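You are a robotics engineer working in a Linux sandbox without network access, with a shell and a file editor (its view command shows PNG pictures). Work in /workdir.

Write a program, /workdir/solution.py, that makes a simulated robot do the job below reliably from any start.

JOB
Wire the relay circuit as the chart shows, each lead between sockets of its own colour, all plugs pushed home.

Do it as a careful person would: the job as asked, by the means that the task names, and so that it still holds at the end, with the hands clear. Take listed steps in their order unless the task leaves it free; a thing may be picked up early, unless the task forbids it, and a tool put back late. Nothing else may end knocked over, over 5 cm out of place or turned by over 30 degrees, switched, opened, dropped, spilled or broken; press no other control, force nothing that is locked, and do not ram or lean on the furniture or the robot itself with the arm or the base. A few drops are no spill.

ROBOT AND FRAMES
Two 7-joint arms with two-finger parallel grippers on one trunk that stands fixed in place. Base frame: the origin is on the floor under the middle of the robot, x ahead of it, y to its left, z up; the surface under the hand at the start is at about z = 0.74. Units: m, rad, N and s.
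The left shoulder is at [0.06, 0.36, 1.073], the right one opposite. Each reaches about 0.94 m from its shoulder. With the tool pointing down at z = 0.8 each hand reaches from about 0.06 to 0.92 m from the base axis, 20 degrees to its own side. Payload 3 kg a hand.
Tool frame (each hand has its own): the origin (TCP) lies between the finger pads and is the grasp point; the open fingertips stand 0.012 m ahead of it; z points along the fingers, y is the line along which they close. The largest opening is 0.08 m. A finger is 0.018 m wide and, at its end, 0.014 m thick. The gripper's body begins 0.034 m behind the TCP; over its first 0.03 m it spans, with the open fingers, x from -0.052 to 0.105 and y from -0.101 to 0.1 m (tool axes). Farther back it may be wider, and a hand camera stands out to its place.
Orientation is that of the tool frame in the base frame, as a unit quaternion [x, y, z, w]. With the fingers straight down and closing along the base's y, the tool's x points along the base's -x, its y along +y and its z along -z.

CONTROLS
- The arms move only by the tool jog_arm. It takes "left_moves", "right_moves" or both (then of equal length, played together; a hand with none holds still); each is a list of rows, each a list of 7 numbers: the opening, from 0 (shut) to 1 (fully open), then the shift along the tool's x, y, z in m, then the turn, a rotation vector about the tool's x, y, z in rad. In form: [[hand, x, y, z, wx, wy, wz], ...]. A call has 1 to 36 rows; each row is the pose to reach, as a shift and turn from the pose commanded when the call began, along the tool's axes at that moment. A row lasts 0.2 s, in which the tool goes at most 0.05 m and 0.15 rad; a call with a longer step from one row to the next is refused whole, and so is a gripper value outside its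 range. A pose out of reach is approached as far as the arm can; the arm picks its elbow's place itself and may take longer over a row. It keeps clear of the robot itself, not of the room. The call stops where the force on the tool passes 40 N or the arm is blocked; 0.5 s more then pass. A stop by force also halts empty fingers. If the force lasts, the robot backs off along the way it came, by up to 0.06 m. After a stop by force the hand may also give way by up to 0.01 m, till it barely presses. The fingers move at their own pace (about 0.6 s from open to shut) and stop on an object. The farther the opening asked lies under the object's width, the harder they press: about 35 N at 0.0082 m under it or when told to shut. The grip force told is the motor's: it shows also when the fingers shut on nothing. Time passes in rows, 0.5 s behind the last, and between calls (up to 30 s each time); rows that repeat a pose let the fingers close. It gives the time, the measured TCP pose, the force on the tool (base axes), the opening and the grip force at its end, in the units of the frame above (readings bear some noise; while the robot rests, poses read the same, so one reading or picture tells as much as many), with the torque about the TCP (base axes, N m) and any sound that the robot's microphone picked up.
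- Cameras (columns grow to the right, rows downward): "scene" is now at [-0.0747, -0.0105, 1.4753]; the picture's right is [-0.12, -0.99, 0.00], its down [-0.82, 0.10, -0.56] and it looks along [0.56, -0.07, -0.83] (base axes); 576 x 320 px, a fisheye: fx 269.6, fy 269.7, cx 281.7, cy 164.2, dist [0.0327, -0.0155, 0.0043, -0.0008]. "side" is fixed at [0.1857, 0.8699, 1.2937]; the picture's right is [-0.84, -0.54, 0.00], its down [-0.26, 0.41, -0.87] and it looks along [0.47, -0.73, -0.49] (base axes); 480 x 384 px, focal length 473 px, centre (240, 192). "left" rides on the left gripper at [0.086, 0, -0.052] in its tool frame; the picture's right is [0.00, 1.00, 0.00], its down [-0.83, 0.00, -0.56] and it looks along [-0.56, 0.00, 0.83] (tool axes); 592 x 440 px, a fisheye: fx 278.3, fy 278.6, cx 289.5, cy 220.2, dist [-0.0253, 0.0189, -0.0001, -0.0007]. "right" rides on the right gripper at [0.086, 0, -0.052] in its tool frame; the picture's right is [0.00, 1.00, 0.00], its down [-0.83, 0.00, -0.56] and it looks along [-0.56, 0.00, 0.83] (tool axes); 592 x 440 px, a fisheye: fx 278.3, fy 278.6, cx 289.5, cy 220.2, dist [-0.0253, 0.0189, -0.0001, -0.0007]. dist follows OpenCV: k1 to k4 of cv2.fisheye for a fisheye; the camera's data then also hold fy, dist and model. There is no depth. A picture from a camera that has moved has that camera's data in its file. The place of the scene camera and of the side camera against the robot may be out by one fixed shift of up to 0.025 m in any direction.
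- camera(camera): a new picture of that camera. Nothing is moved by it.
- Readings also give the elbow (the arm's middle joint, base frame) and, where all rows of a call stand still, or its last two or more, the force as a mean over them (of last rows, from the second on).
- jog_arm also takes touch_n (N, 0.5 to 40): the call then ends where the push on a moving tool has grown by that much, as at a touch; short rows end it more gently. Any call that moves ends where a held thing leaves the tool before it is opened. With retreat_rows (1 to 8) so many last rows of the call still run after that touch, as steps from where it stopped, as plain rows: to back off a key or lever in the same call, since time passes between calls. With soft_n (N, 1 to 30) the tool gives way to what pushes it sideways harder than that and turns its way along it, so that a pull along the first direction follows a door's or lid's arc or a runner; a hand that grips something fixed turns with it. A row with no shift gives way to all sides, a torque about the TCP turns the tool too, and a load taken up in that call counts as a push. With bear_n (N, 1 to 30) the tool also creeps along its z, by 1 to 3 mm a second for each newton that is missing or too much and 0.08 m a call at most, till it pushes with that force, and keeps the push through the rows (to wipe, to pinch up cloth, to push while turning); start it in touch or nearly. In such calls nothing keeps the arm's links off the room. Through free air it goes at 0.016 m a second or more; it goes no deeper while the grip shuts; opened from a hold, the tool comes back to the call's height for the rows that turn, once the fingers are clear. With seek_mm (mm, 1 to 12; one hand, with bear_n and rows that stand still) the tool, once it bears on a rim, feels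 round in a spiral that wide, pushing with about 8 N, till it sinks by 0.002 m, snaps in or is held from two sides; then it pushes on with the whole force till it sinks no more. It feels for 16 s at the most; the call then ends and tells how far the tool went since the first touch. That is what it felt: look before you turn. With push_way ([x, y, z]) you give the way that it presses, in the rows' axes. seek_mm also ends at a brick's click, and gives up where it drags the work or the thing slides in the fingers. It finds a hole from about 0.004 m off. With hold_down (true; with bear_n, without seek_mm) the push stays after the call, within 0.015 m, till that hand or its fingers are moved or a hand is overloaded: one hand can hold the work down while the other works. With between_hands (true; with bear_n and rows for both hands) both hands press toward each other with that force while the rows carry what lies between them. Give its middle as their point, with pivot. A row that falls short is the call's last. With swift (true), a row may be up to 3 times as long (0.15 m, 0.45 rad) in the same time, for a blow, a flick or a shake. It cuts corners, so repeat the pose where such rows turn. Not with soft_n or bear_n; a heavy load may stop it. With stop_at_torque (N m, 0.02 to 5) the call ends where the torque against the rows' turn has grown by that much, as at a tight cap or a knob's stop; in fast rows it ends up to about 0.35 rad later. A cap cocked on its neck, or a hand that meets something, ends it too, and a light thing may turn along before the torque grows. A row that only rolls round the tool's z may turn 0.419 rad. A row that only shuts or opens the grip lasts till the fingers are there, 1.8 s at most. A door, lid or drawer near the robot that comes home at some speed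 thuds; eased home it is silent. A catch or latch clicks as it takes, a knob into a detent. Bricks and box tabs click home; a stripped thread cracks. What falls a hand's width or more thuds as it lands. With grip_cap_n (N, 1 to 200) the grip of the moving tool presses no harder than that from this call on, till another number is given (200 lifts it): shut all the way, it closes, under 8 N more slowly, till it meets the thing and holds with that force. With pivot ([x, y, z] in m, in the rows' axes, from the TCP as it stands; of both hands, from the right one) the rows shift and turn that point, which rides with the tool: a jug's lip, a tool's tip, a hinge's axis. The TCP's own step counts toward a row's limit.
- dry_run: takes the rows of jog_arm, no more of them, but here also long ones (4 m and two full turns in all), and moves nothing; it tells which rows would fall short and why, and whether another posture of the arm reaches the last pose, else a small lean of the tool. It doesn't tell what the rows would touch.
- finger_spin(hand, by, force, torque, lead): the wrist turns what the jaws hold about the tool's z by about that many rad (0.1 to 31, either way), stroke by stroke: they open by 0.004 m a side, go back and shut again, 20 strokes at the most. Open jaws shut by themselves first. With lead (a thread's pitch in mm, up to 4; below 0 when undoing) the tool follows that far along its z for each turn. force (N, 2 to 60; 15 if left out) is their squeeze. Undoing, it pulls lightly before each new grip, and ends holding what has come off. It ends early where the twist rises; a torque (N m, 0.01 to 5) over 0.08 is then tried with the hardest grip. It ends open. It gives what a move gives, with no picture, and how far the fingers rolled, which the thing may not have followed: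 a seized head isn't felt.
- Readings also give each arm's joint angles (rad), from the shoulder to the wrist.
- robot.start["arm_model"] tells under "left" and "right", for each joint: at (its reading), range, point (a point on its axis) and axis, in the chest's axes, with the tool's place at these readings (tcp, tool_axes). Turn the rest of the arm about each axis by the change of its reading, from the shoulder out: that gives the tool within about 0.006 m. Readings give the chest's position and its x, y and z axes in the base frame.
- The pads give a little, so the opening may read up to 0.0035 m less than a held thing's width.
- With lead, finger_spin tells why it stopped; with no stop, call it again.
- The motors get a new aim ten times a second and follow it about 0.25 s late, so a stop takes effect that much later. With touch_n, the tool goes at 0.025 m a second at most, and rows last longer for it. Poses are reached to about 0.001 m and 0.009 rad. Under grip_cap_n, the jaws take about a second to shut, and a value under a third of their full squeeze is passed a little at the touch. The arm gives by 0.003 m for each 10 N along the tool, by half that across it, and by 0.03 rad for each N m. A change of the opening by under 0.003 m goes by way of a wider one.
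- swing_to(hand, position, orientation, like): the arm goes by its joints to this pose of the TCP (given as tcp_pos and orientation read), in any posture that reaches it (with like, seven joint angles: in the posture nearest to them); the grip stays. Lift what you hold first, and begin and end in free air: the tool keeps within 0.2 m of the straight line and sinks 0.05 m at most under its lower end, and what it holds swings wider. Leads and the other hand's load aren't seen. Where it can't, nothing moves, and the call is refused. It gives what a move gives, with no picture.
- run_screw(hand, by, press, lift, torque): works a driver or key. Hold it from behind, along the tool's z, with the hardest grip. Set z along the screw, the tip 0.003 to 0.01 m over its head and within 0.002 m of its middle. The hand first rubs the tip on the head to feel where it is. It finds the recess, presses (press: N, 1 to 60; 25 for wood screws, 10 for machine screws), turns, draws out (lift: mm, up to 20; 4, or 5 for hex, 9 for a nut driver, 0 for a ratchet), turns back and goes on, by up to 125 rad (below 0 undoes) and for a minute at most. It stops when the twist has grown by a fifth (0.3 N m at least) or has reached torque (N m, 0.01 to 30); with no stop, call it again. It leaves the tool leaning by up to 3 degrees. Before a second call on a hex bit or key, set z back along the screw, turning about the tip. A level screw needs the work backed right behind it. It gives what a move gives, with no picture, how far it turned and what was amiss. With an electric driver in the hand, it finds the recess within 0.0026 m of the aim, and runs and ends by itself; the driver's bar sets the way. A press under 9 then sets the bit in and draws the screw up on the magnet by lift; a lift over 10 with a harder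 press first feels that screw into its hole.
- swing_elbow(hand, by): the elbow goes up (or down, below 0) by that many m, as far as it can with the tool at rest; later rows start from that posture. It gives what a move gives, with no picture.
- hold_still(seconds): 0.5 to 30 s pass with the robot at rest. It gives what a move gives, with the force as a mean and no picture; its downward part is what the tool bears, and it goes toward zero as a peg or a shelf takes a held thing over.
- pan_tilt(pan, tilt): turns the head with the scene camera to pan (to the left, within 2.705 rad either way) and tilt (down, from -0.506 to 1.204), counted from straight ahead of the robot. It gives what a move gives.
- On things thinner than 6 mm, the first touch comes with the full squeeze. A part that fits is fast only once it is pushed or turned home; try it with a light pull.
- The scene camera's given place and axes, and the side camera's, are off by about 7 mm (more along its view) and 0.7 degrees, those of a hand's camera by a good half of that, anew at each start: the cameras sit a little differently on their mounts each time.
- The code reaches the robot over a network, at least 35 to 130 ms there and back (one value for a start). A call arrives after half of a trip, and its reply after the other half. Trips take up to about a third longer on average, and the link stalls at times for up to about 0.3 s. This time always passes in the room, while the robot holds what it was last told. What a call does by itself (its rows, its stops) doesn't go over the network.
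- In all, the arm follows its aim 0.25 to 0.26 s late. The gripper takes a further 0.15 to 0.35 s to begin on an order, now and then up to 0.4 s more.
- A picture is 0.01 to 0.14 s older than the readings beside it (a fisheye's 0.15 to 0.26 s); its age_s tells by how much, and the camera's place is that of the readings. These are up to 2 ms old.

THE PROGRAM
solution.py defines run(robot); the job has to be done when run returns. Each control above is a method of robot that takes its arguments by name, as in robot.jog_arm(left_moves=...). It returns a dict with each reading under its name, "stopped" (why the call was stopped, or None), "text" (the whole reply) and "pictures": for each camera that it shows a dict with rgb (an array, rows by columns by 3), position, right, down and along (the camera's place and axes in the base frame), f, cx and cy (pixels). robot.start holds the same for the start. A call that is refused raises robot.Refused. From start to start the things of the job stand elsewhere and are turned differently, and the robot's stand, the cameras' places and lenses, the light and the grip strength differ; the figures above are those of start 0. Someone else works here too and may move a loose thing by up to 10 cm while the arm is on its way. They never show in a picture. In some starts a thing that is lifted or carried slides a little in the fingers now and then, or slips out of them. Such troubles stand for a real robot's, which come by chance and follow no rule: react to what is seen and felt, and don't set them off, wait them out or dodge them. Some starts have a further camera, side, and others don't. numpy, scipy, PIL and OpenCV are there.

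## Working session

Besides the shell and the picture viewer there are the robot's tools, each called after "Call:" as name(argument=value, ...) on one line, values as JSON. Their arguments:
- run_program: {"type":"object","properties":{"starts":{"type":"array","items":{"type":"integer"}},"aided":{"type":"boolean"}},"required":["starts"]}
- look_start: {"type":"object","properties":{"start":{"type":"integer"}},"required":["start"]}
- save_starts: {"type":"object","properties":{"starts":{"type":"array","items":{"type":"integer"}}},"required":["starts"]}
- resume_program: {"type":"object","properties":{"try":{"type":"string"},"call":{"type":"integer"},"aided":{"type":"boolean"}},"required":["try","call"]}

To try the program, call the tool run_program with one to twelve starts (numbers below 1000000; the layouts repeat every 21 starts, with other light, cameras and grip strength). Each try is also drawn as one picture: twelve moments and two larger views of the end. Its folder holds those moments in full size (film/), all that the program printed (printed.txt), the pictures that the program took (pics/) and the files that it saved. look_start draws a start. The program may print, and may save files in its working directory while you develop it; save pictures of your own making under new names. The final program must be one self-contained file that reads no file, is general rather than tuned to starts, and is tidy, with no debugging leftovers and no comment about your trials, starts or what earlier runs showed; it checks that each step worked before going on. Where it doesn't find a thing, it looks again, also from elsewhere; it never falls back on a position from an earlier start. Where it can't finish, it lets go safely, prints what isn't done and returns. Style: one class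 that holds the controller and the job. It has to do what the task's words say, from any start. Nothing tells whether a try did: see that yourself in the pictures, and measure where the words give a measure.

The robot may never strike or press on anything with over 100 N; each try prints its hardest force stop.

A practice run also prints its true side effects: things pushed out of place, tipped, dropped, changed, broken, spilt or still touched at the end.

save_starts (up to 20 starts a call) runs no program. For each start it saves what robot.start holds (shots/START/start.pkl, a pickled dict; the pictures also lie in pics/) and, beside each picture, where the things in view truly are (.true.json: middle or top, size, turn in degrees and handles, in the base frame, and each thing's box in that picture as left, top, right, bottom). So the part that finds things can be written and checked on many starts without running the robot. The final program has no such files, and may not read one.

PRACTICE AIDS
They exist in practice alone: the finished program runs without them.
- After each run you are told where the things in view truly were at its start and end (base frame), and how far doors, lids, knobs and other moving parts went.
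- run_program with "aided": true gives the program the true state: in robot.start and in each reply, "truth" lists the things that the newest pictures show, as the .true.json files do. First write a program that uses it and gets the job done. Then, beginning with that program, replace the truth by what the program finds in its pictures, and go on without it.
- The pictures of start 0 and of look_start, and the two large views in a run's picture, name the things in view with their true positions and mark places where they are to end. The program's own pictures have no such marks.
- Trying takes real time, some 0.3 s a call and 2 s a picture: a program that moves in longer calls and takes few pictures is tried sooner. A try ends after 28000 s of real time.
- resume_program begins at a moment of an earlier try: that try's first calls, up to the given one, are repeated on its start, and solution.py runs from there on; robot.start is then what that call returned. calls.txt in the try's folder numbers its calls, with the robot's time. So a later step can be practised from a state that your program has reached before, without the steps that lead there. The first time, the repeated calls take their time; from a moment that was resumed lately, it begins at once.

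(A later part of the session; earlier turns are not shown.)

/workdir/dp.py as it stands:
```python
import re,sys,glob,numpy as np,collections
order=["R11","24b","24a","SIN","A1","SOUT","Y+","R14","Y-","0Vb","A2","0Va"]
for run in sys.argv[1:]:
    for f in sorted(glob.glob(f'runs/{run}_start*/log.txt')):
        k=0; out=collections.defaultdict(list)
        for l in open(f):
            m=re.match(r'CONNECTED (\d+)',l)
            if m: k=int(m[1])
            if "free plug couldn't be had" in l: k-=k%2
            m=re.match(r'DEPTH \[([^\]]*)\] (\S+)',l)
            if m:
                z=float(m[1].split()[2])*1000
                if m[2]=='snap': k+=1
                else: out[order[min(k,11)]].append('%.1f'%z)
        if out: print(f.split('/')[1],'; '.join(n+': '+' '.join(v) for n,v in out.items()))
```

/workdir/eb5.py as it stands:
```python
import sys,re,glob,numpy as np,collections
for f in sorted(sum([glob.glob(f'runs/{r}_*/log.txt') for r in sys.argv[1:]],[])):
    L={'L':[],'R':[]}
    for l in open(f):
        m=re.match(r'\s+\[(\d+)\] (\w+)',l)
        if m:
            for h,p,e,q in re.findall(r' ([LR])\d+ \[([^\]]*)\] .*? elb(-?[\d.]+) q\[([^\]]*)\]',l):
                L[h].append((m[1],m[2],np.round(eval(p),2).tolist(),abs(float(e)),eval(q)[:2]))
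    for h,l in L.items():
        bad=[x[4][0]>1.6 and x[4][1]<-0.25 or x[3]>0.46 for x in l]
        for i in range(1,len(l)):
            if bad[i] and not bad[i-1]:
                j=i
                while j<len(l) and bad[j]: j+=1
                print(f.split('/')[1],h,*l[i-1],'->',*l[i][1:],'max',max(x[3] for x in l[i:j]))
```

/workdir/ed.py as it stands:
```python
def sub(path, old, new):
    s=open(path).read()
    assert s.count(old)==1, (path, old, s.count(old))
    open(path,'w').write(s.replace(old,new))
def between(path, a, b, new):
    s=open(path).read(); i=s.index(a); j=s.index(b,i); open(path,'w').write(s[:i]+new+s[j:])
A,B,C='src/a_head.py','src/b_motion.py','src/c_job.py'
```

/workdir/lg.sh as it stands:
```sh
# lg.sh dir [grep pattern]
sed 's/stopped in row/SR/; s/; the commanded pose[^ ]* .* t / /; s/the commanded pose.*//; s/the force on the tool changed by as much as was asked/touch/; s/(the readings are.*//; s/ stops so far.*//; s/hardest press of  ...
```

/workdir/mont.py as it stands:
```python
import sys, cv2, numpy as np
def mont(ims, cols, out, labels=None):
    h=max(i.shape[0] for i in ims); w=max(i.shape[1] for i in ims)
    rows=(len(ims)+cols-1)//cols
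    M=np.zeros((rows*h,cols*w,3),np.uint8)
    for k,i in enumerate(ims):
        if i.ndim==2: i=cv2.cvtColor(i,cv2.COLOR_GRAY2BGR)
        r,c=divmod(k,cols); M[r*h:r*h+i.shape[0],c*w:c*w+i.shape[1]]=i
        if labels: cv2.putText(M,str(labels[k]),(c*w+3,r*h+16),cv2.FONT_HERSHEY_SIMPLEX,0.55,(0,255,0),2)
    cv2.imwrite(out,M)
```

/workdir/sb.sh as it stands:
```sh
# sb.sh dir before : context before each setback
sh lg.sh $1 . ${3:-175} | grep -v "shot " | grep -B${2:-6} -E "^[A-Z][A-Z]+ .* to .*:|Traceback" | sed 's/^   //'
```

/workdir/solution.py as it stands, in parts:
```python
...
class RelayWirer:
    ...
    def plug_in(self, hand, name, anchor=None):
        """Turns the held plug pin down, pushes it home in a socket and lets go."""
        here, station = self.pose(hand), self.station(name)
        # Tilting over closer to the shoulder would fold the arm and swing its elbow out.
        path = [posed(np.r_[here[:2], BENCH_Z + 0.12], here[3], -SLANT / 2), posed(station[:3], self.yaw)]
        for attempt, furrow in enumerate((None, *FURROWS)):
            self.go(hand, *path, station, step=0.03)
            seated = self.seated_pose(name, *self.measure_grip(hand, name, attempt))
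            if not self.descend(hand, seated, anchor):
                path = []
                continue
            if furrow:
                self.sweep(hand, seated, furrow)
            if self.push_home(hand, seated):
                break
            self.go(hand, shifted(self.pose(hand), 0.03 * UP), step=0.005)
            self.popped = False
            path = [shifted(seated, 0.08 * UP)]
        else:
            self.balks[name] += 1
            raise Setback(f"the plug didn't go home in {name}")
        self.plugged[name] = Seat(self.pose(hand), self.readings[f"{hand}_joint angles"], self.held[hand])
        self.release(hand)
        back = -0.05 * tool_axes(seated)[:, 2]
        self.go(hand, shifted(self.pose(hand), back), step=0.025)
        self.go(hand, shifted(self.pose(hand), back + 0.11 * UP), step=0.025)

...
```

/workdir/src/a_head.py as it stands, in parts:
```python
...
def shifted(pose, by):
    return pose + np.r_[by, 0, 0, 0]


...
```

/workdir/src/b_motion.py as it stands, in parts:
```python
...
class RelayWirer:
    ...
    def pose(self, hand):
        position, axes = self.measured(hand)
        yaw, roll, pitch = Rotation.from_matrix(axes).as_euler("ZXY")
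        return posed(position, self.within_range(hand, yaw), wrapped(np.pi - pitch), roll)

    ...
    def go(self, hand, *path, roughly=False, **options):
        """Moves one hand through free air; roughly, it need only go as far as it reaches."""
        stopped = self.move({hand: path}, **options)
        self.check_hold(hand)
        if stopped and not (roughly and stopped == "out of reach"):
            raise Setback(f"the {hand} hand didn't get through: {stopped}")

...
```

```bash
cd /workdir; grep -l leant runs/028*/log.txt; python3 eb5.py 028; sh sb.sh runs/028_start103 14 230; grep -n "force\|passed" runs/028_start107/log.txt | cut -c1-260; python3 dp.py 028
```

```text
028_start103 R 436 plug_in [0.59, -0.0, 0.92] 0.14 (1.6, 0.6) -> descend [0.61, -0.11, 1.13] 0.41 (1.7, -0.3) max 0.41
[323] grip t=588.2 R1 [0.4273, -0.2012, 0.7549] F[-0.18, 0.06, 0.06] op11.6 elb-0.28 q[0.3, 0.6, 0.0, 0.1, 1.2]  
[324] pick t=589.3 R3 [0.4279, -0.2012, 0.8149] F[0.4, -0.2, -0.4] op11.6 elb-0.29 q[0.3, 0.5, 0.1, 0.1, 1.3]  
[325] plug_in t=594.0 R17 [0.5861, -0.1707, 0.9196] F[0.0, 0.0, -0.2] op11.6 elb-0.18 q[1.4, 0.5, -1.1, -0.1, -0.4]  
[326] look_from t=598.6 L20 [0.6681, 0.0031, 1.0109] F[0.32, -0.42, 0.09] op20.9 elb0.3 q[0.1, 0.6, 0.3, 0.6, 1.2]  
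FIT [0.0121 0.     0.0191] 55.37301058141342 27
[329] swing t=602.2 L0 [0.5196, 0.3712, 1.0402] F[0.4, 0.1, 0.1] op20.9 elb0.36 q[-0.0, -0.1, -0.0, -0.0, 1.3]  
[330] descend t=603.8 R5 [0.7137, -0.1699, 0.8864] F[-0.4, -0.1, 0.2] op11.5 elb-0.16 q[1.0, 0.8, -0.8, -0.1, -0.5]  
[331] descend t=604.5 R1 [0.7169, -0.1699, 0.8573] F[0.6, -0.5, -0.7] op11.5 elb-0.14 q[1.0, 0.9, -0.8, -0.1, -0.5]  
[332] push_home t=605.4 R2 [0.7122, -0.1715, 0.8401] F[-0.4, -1.0, -0.2] op11.6 elb-0.14 q[1.0, 1.0, -0.8, -0.1, -0.5]  
[333] settle t=606.2 R1 [0.7145, -0.1709, 0.8395] F[-1.1, -0.1, -0.4] op11.6 elb-0.14 q[1.0, 1.0, -0.8, -0.1, -0.5]  
[334] push_home t=610.6 R3 [0.7139, -0.171, 0.822] F[0.35, -0.56, 6.34] op11.6 elb-0.13 q[1.0, 1.0, -0.8, -0.0, -0.6] SR 3: it sank and bears again, or is held from two sides snap the right tool went since the first touch:[-0.0
DEPTH [-0.0003 -0.0004  0.0011] snap VALVE Y+
[335] grip t=611.7 R1 [0.7139, -0.171, 0.822] F[-0.2, 0.11, 0.42] op21.7 elb-0.13 q[1.0, 1.0, -0.8, -0.0, -0.6]  
[336] plug_in t=612.5 R3 [0.7065, -0.1704, 0.8291] F[-0.1, 0.0, 0.3] op21.7 elb-0.14 q[1.0, 1.0, -0.7, 0.0, -0.6]   right hand out of reach, approached as far as the arm can:row 1 (row 1: joint 6 at its end (1 is at the shoulde
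VALVE Y+ to RELAY 14: the right hand didn't get through: out of reach
38:   [37] lower t=61.7 real 4/115 L7 [0.3755, 0.3824, 0.7568] F[0.6, -1.0, 0.0] op11.8 elb0.39 q[-0.3, 0.3, 0.2, -0.0, 0.4] stopped in row 7 (left hand): the force on the tool changed by as much as was asked; the commanded pose now li 
61:   [59] lower t=97.7 real 5/169 L7 [0.3761, 0.3797, 0.7688] F[-0.4, 0.3, 0.6] op11.6 elb0.36 q[0.1, 0.2, -0.1, 0.2, 0.4] stopped in row 5 (left hand): the force on the tool changed by as much as was asked; the commanded pose now li 
77:   [75] lower t=118.6 real 2/198 L8 [0.6416, 0.461, 0.7541] F[0.1, -0.1, -0.7] op25.6 elb0.39 q[-0.1, 0.7, -0.1, 0.3, 0.8] stopped in row 8 (left hand): the force on the tool changed by as much as was asked; the commanded pose now li 
97:   [94] lower t=153.7 real 2/251 R14 [0.3729, -0.1533, 0.755] F[-0.9, -0.8, -0.3] op25.9 elb-0.31 q[0.1, 0.6, 0.3, 0.1, 1.1] stopped in row 12 (right hand): the force on the tool changed by as much as was asked; the commanded pose now  
122:   [117] lower t=198.2 real 3/313 L13 [0.4374, 0.0369, 0.755] F[0.1, 0.9, -0.5] op25.9 elb0.23 q[0.4, 0.8, 0.2, 0.2, 1.3] stopped in row 10 (left hand): the force on the tool changed by as much as was asked; the commanded pose now l 
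164:   [156] lower t=259.1 real 2/411 R14 [0.5824, -0.2445, 0.7547] F[-0.5, 0.1, 0.1] op26.0 elb-0.3 q[0.3, 0.6, -0.1, -0.3, -0.2] stopped in row 11 (right hand): the force on the tool changed by as much as was asked; the commanded pose now  
172:   [163] lower t=275.8 real 3/438 R6 [0.3875, -0.0411, 0.763] F[0.5, -1.0, 2.1] op11.8 elb-0.26 q[0.3, 0.5, 0.4, -0.2, 0.6] stopped in row 5 (right hand): the force on the tool changed by as much as was asked; the commanded pose now l 
184:   [175] lower t=297.1 real 1/457 R13 [0.3817, -0.0422, 0.755] F[0.8, 0.1, 0.5] op25.9 elb-0.25 q[0.3, 0.8, 0.4, -0.0, 1.2] stopped in row 9 (right hand): the force on the tool changed by as much as was asked; the commanded pose now l 
247:   [231] lower t=403.1 real 4/615 L7 [0.3717, 0.0892, 0.7563] F[0.0, 0.1, -0.6] op12.2 elb0.29 q[0.2, 0.5, 0.4, -0.1, 0.5] stopped in row 7 (left hand): the force on the tool changed by as much as was asked; the commanded pose now li 
256:   [240] lower t=416.5 real 2/627 L14 [0.3876, 0.0906, 0.755] F[0.0, -0.5, 0.8] op25.9 elb0.31 q[0.1, 0.7, 0.4, 0.3, 1.0] stopped in row 12 (left hand): the force on the tool changed by as much as was asked; the commanded pose now l 
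319:   [298] lower t=529.7 real 2/792 L7 [0.3345, 0.511, 0.7541] F[0.3, 0.0, 0.3] op26.1 elb0.41 q[-0.2, 0.3, -0.3, -0.4, 0.3] stopped in row 7 (left hand): the force on the tool changed by as much as was asked; the commanded pose now li 
320:   [299] grip t=530.7 real 2/794 L1 [0.3347, 0.5109, 0.7541] F[-0.73, -0.23, 2.95] op11.6 elb0.41 q[-0.2, 0.3, -0.3, -0.4, 0.3] stopped in row 1 (left hand): the force on the tool passed its limit at 40 N (the readings are from after the   stops so far:1, 
341:   [319] lower t=569.5 real 2/839 R14 [0.3908, -0.0975, 0.7554] F[0.2, -0.3, -0.1] op26.2 elb-0.28 q[0.3, 0.6, 0.3, 0.2, 1.1] stopped in row 11 (right hand): the force on the tool changed by as much as was asked; the commanded pose now   stops so far:1, th
367:   [343] lower t=617.9 real 1/901 R7 [0.4976, 0.0178, 0.7542] F[-1.0, 0.0, 0.6] op26.1 elb-0.23 q[0.4, 0.7, 0.3, -0.1, 0.8] stopped in row 7 (right hand): the force on the tool changed by as much as was asked; the commanded pose now l  stops so far:1, the 
383:   [359] lower t=645.4 real 2/930 L13 [0.4027, -0.0003, 0.755] F[-0.7, 0.2, -0.5] op25.7 elb0.21 q[0.5, 0.8, 0.1, 0.3, 1.3] stopped in row 10 (left hand): the force on the tool changed by as much as was asked; the commanded pose now l  stops so far:1, the 
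432:   [404] lower t=724.1 real 3/1033 R7 [0.3847, -0.0018, 0.7556] F[0.2, -0.7, 1.2] op11.8 elb-0.25 q[0.4, 0.5, 0.4, 0.0, 0.5] stopped in row 7 (right hand): the force on the tool changed by as much as was asked; the commanded pose now l  stops so far:1, the
442:   [414] lower t=737.7 real 2/1046 R13 [0.3717, -0.1054, 0.7549] F[-0.2, -0.9, 0.3] op25.7 elb-0.27 q[0.3, 0.7, 0.3, -0.1, 1.2] stopped in row 9 (right hand): the force on the tool changed by as much as was asked; the commanded pose now l  stops so far:1, 
470:   [440] lower t=788.9 real 2/1110 L14 [0.5235, -0.0323, 0.7546] F[-0.2, 0.4, -0.3] op25.7 elb0.18 q[0.8, 0.7, -0.1, -0.5, -0.0] stopped in row 10 (left hand): the force on the tool changed by as much as was asked; the commanded pose now l  stops so far:1,
485:   [455] lower t=815.9 real 3/1146 R14 [0.3791, -0.117, 0.7552] F[0.1, -0.3, 0.1] op25.7 elb-0.26 q[0.3, 0.6, 0.3, -0.0, 1.2] stopped in row 11 (right hand): the force on the tool changed by as much as was asked; the commanded pose now   stops so far:1, th
533:   [499] lower t=897.6 real 6/1311 R7 [0.3878, -0.1488, 0.7559] F[0.4, 0.0, 0.4] op11.6 elb-0.33 q[-0.1, 0.4, 0.5, -0.3, 0.5] stopped in row 7 (right hand): the force on the tool changed by as much as was asked; the commanded pose now l  stops so far:1, th
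542:   [508] lower t=911.1 real 3/1330 R14 [0.396, -0.1432, 0.755] F[0.2, -0.4, 0.4] op25.8 elb-0.34 q[-0.1, 0.7, 0.6, -0.3, 1.2] stopped in row 12 (right hand): the force on the tool changed by as much as was asked; the commanded pose now   stops so far:1, th
569:   [533] lower t=956.0 real 2/1401 R8 [0.4716, -0.059, 0.7541] F[-0.6, -0.3, 2.3] op25.8 elb-0.27 q[0.3, 0.6, 0.3, 0.4, 0.2] stopped in row 8 (right hand): the force on the tool changed by as much as was asked; the commanded pose now l  stops so far:1, the
584:   [548] lower t=983.5 real 2/1435 L13 [0.3852, -0.1176, 0.755] F[0.3, -0.4, 0.9] op25.9 elb0.15 q[0.6, 1.1, 0.3, 0.0, 1.5] stopped in row 10 (left hand): the force on the tool changed by as much as was asked; the commanded pose now l  stops so far:1, the 
630:   [590] lower t=1060.0 real 3/1549 L7 [0.3895, -0.1361, 0.7558] F[-0.6, -0.2, -0.3] op11.9 elb0.2 q[0.5, 0.8, 0.4, -0.1, 0.6] stopped in row 7 (left hand): the force on the tool changed by as much as was asked; the commanded pose now li  stops so far:1, t
642:   [602] lower t=1078.0 real 2/1565 R14 [0.3801, -0.1408, 0.755] F[-0.4, -0.2, 0.1] op25.8 elb-0.28 q[0.3, 0.6, 0.2, 0.1, 1.1] stopped in row 10 (right hand): the force on the tool changed by as much as was asked; the commanded pose now   stops so far:1, t
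671:   [628] lower t=1127.1 real 2/1642 L14 [0.4014, 0.022, 0.7552] F[-1.0, -0.9, -0.4] op26.0 elb0.22 q[0.5, 0.7, 0.1, 0.4, 1.2] stopped in row 12 (left hand): the force on the tool changed by as much as was asked; the commanded pose now l  stops so far:1, th
028_start102 A2: 3.2
028_start103 24a: 8.5 1.8
028_start104 A1: 1.7 1.5; R14: 3.3 2.1 1.6
028_start107 24a: 3.5; SIN: 2.3
028_start108 SOUT: 1.4 11.1; 0Vb: 3.7 2.6 2.3
028_start109 0Vb: 12.2 12.9
```

```bash
cd /workdir; cat sv.py; cat eb5.py; cat dp.py; ls runs/028_start103 runs/028_start103/film
```

```text
import sys,pickle,re
from mont import *
# sv.py cols scale dir:selector ...   selector = python list of indices or regex on tag
cols=int(sys.argv[1]); sc=float(sys.argv[2]); ims=[];lab=[]
for a in sys.argv[3:]:
    d,sel=a.split(':'); S=pickle.load(open('runs/'+d+'/shots.pkl','rb'))
    idx=eval(sel) if sel[0] in '[r' and not sel.startswith('re') else [i for i,s in enumerate(S) if re.search(sel,s['tag'])]
    for i in idx:
        s=S[i]; im=np.ascontiguousarray(s['rgb'][:,:,::-1])
        if s['cam'] in('left','right'): im=cv2.rotate(im,cv2.ROTATE_180)
        ims.append(cv2.resize(im,None,fx=sc,fy=sc,interpolation=cv2.INTER_AREA if sc<1 else cv2.INTER_CUBIC)); lab.append(f"s{d.split('start')[1]} {i} {s['cam'][0]} {s['tag'][:18]}")
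mont(ims,cols,'v/a.png',lab)
import sys,re,glob,numpy as np,collections
for f in sorted(sum([glob.glob(f'runs/{r}_*/log.txt') for r in sys.argv[1:]],[])):
    L={'L':[],'R':[]}
    for l in open(f):
        m=re.match(r'\s+\[(\d+)\] (\w+)',l)
        if m:
            for h,p,e,q in re.findall(r' ([LR])\d+ \[([^\]]*)\] .*? elb(-?[\d.]+) q\[([^\]]*)\]',l):
                L[h].append((m[1],m[2],np.round(eval(p),2).tolist(),abs(float(e)),eval(q)[:2]))
    for h,l in L.items():
        bad=[x[4][0]>1.6 and x[4][1]<-0.25 or x[3]>0.46 for x in l]
        for i in range(1,len(l)):
            if bad[i] and not bad[i-1]:
                j=i
                while j<len(l) and bad[j]: j+=1
                print(f.split('/')[1],h,*l[i-1],'->',*l[i][1:],'max',max(x[3] for x in l[i:j]))
import re,sys,glob,numpy as np,collections
order=["R11","24b","24a","SIN","A1","SOUT","Y+","R14","Y-","0Vb","A2","0Va"]
for run in sys.argv[1:]:
    for f in sorted(glob.glob(f'runs/{run}_start*/log.txt')):
        k=0; out=collections.defaultdict(list)
        for l in open(f):
            m=re.match(r'CONNECTED (\d+)',l)
            if m: k=int(m[1])
            if "free plug couldn't be had" in l: k-=k%2
            m=re.match(r'DEPTH \[([^\]]*)\] (\S+)',l)
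            if m:
                z=float(m[1].split()[2])*1000
                if m[2]=='snap': k+=1
                else: out[order[min(k,11)]].append('%.1f'%z)
        if out: print(f.split('/')[1],'; '.join(n+': '+' '.join(v) for n,v in out.items()))
runs/028_start103:
calls.txt
film
film.png
log.txt
pics
printed.txt
shots.pkl
solution.py

runs/028_start103/film:
00_0s.png
01_37s.png
02_80s.png
03_111s.png
04_162s.png
05_227s.png
06_318s.png
07_438s.png
08_604s.png
09_710s.png
10_831s.png
11_954s.png
```

```bash
cd /workdir; cat > last.py <<'EOF'
import sys,glob,cv2,numpy as np
from mont import *
# last.py RUN : the last hand-camera picture of each try
ims=[];lab=[]
for d in sorted(glob.glob(f'runs/{sys.argv[1]}_start*')):
    f=sorted(g for g in glob.glob(d+'/pics/*.png') if g.endswith(('left.png','right.png')))[-1]
    im=cv2.rotate(cv2.imread(f),cv2.ROTATE_180)[110:310,100:500]
    ims.append(cv2.resize(im,None,fx=1.6,fy=1.6,interpolation=cv2.INTER_CUBIC)); lab.append(d.split('_')[-1]+' '+f.split('/')[-1])
mont(ims,3,'v/a.png',lab)
EOF
ls runs/028_start103/pics | tail -4; python3 last.py 028
```

```text
628_right.json
628_right.png
648_right.json
648_right.png
```

View /workdir/v/a.png

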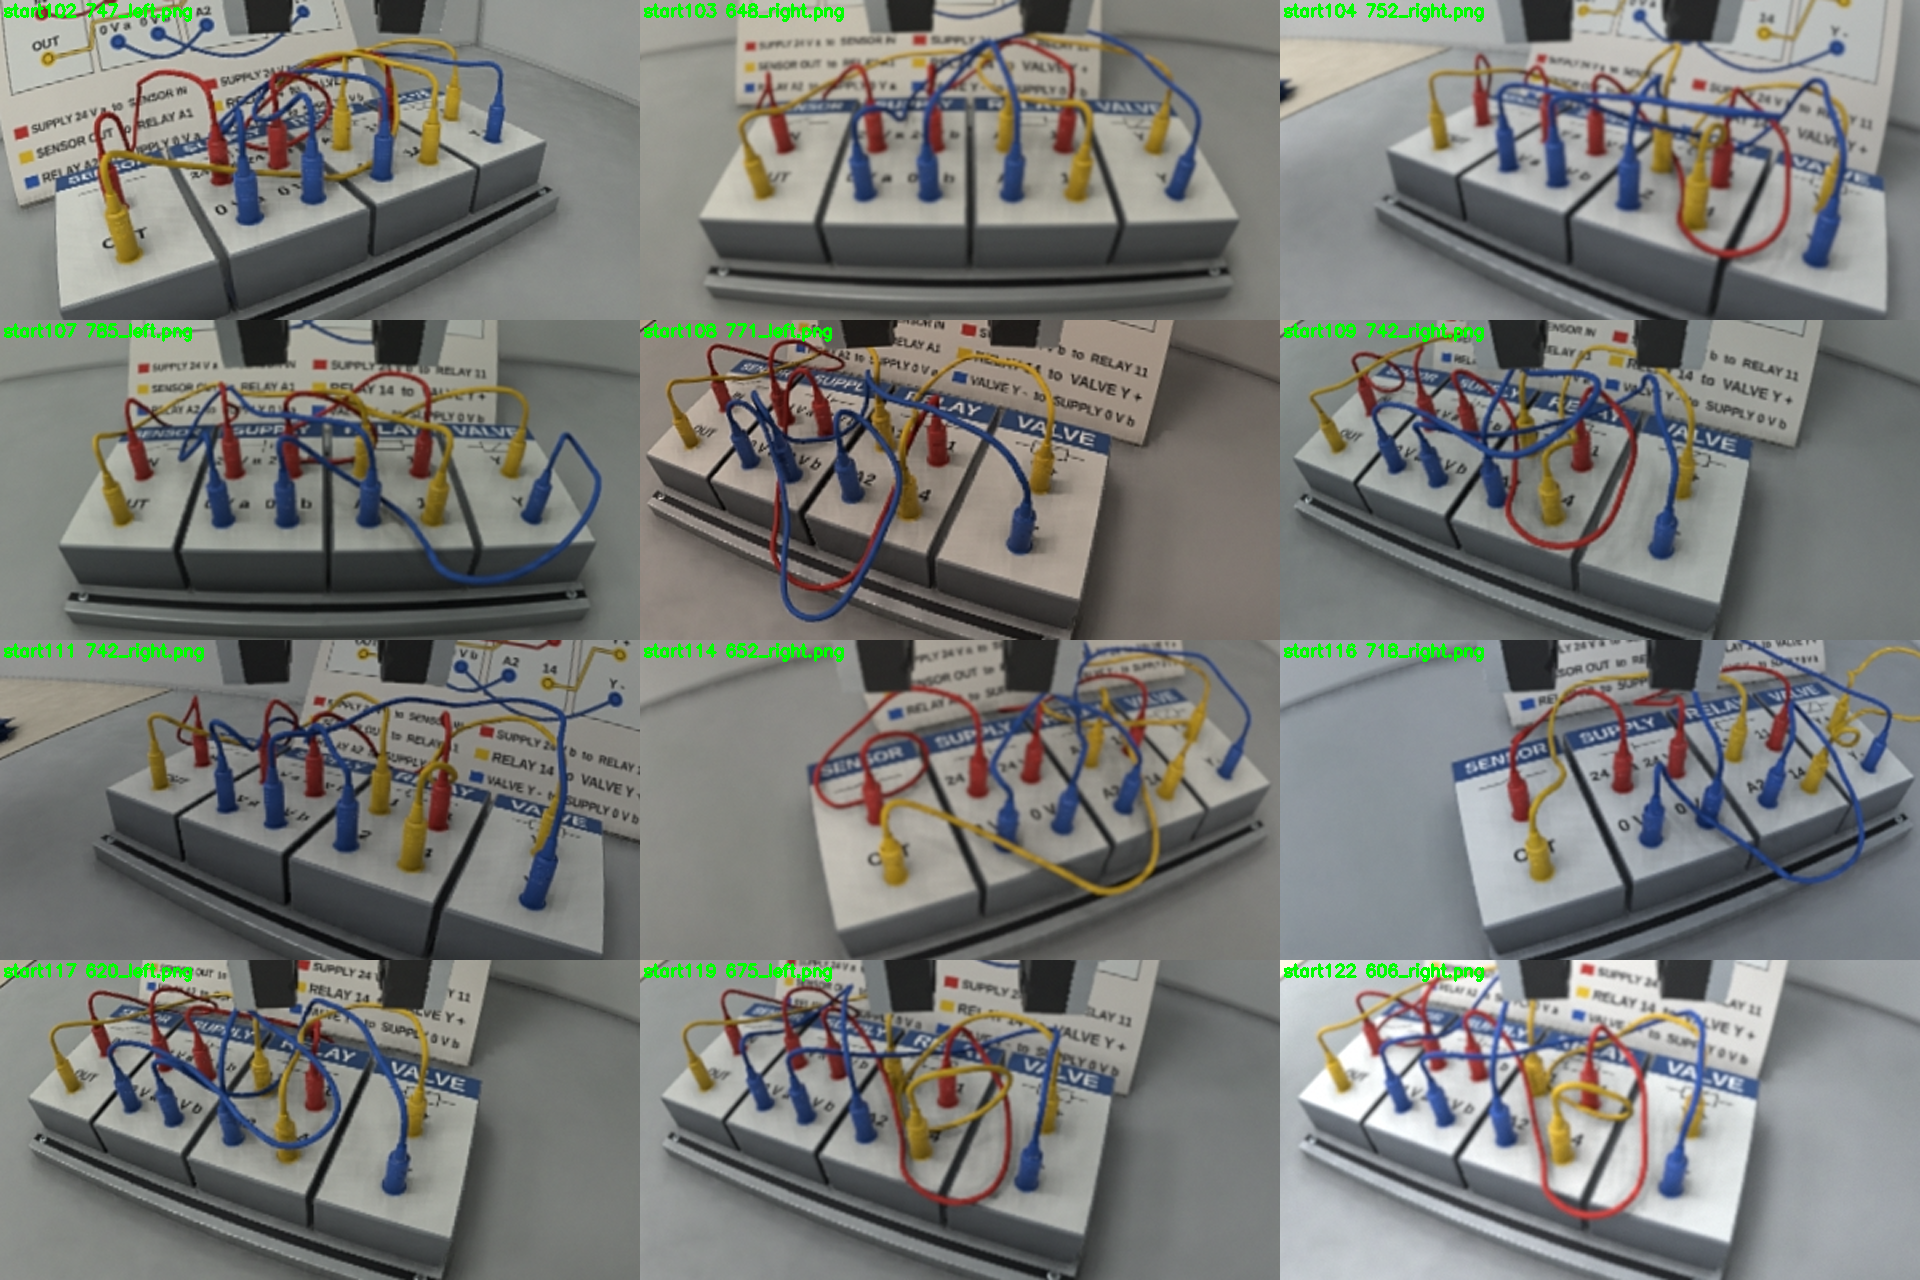

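```bash
cd /workdir; cat > p1.py <<'EOF'
from ed import *
sub(C,'''        self.go(hand, shifted(self.pose(hand), back), step=0.025)
''','''        self.go(hand, shifted(self.pose(hand), back), step=0.025, roughly=True)
''')
EOF
PYTHONPATH=. python3 p1.py; cp src/*.py old/v8/; cat src/a_head.py src/b_motion.py src/c_job.py > solution.py; python3 -m py_compile solution.py
python3 - <<'EOF'
import ast,re,collections
src=open('solution.py').read(); t=ast.parse(src)
names=[]
for n in ast.walk(t):
    if isinstance(n,(ast.FunctionDef,ast.ClassDef)): names.append(n.name)
for n in t.body:
    if isinstance(n,ast.Assign):
        for x in ast.walk(n.targets[0]):
            if isinstance(x,ast.Name): names.append(x.id)
    if isinstance(n,(ast.Import,ast.ImportFrom)):
        names+=[a.asname or a.name for a in n.names]
print('unused',[n for n in names if len(re.findall(r'\b'+n+r'\b',src))<2])
for f in ast.walk(t):
    if isinstance(f,ast.FunctionDef):
        st={x.id for x in ast.walk(f) if isinstance(x,ast.Name) and isinstance(x.ctx,ast.Store)}|{a.arg for a in f.args.args}
        ld={x.id for x in ast.walk(f) if isinstance(x,ast.Name) and isinstance(x.ctx,ast.Load)}
        if st-ld-{'_','self'}: print(f.name,st-ld)
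print(len(src.splitlines()), max(map(len,src.splitlines())))
print([ (s,s%21) for s in (210000,315001,420005,525007,630008,735010,840013,945015,987016,123464,234572,345680)])
EOF
grep -n "#" solution.py | grep -v -- "----"
```

```text
unused ['__init__', 'cKDTree']
1365 119
[(210000, 0), (315001, 1), (420005, 5), (525007, 7), (630008, 8), (735010, 10), (840013, 13), (945015, 15), (987016, 16), (123464, 5), (234572, 2), (345680, 20)]
29:# The board's frame has its origin on the bench under the middle of the sockets, x toward the
30:# chart and y toward the sensor module.
45:# The chart's six connections, ordered so that no plug in the front row stands under the
46:# gripper while it works on the back row.
64:PARKING = (0.28, 0.32, 0.36)  # places beside the lane for leads that are in the way
68:LEAD_DROP = 0.42  # how far the free plug hangs below a held one
69:SPAN = 0.32  # between the two plugs of a lead that is nearly taut
71:# The gripper as boxes in the tool frame.
84:POSTURE = (0.0, -0.1, 0.0, 2.3, 0.0, 1.1, 0.0)  # joint angles with the elbow above the shoulder
85:EASY_TILT = np.radians(-15)  # keeps the wrist well bent
87:ASKEW = np.radians(3)  # how far from upright a pin may be pushed in
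88:PATIENCE = 10  # setbacks with one connection before the job is given up
91:Hold = namedtuple("Hold", "back opening slanted", defaults=[False])  # back: from the plug's face to the TCP
100:# Paths in mm from a socket, in the board's axes, along which a pin ploughs cables away from it.
101:# They pass between the rows, clear of the plugs in the sockets next to it.
920:        steep = abs(grasp.pose[4:]).sum() > 0.3  # only a corner of the pads is then level with the plug
1193:        # Tilting over closer to the shoulder would fold the arm and swing its elbow out.
```

```bash
cd /workdir; sed -i '/^from scipy.spatial import cKDTree$/d' src/a_head.py; cp src/*.py old/v8/; cat src/a_head.py src/b_motion.py src/c_job.py > solution.py; python3 -c "import solution; print(solution.run)"; tail -8 solution.py; sed -n 462,476p solution.py; md5sum solution.py
```

```text
<function run at 0x7f1e13216f20>
        for ends in self.missing():
            print(f"Not done: {ends[0]} to {ends[1]}")
        if not self.missing():
            print("All six leads are plugged in.")


def run(robot):
    RelayWirer(robot).work()
    level = np.percentile(patch, 93)
    labels, _ = ndimage.label(ndimage.binary_fill_holes(patch > level / 2))
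    disc = grid[labels == labels[40, 40]]
    if level < 15 or not labels[40, 40] or len(disc) < 100:
        return None
    radii = 2 * np.sqrt(abs(np.linalg.eigvalsh(np.cov(disc[:, :2].T))))
    if abs(radii - RING_RADIUS).max() > 0.0009:
        return None
    return project(view, disc.mean(0))


class Setback(Exception):
    """A step didn't work; the job looks anew and tries again."""


7b49b163e40c3f3f93eef40d45e46fbb  solution.py
```

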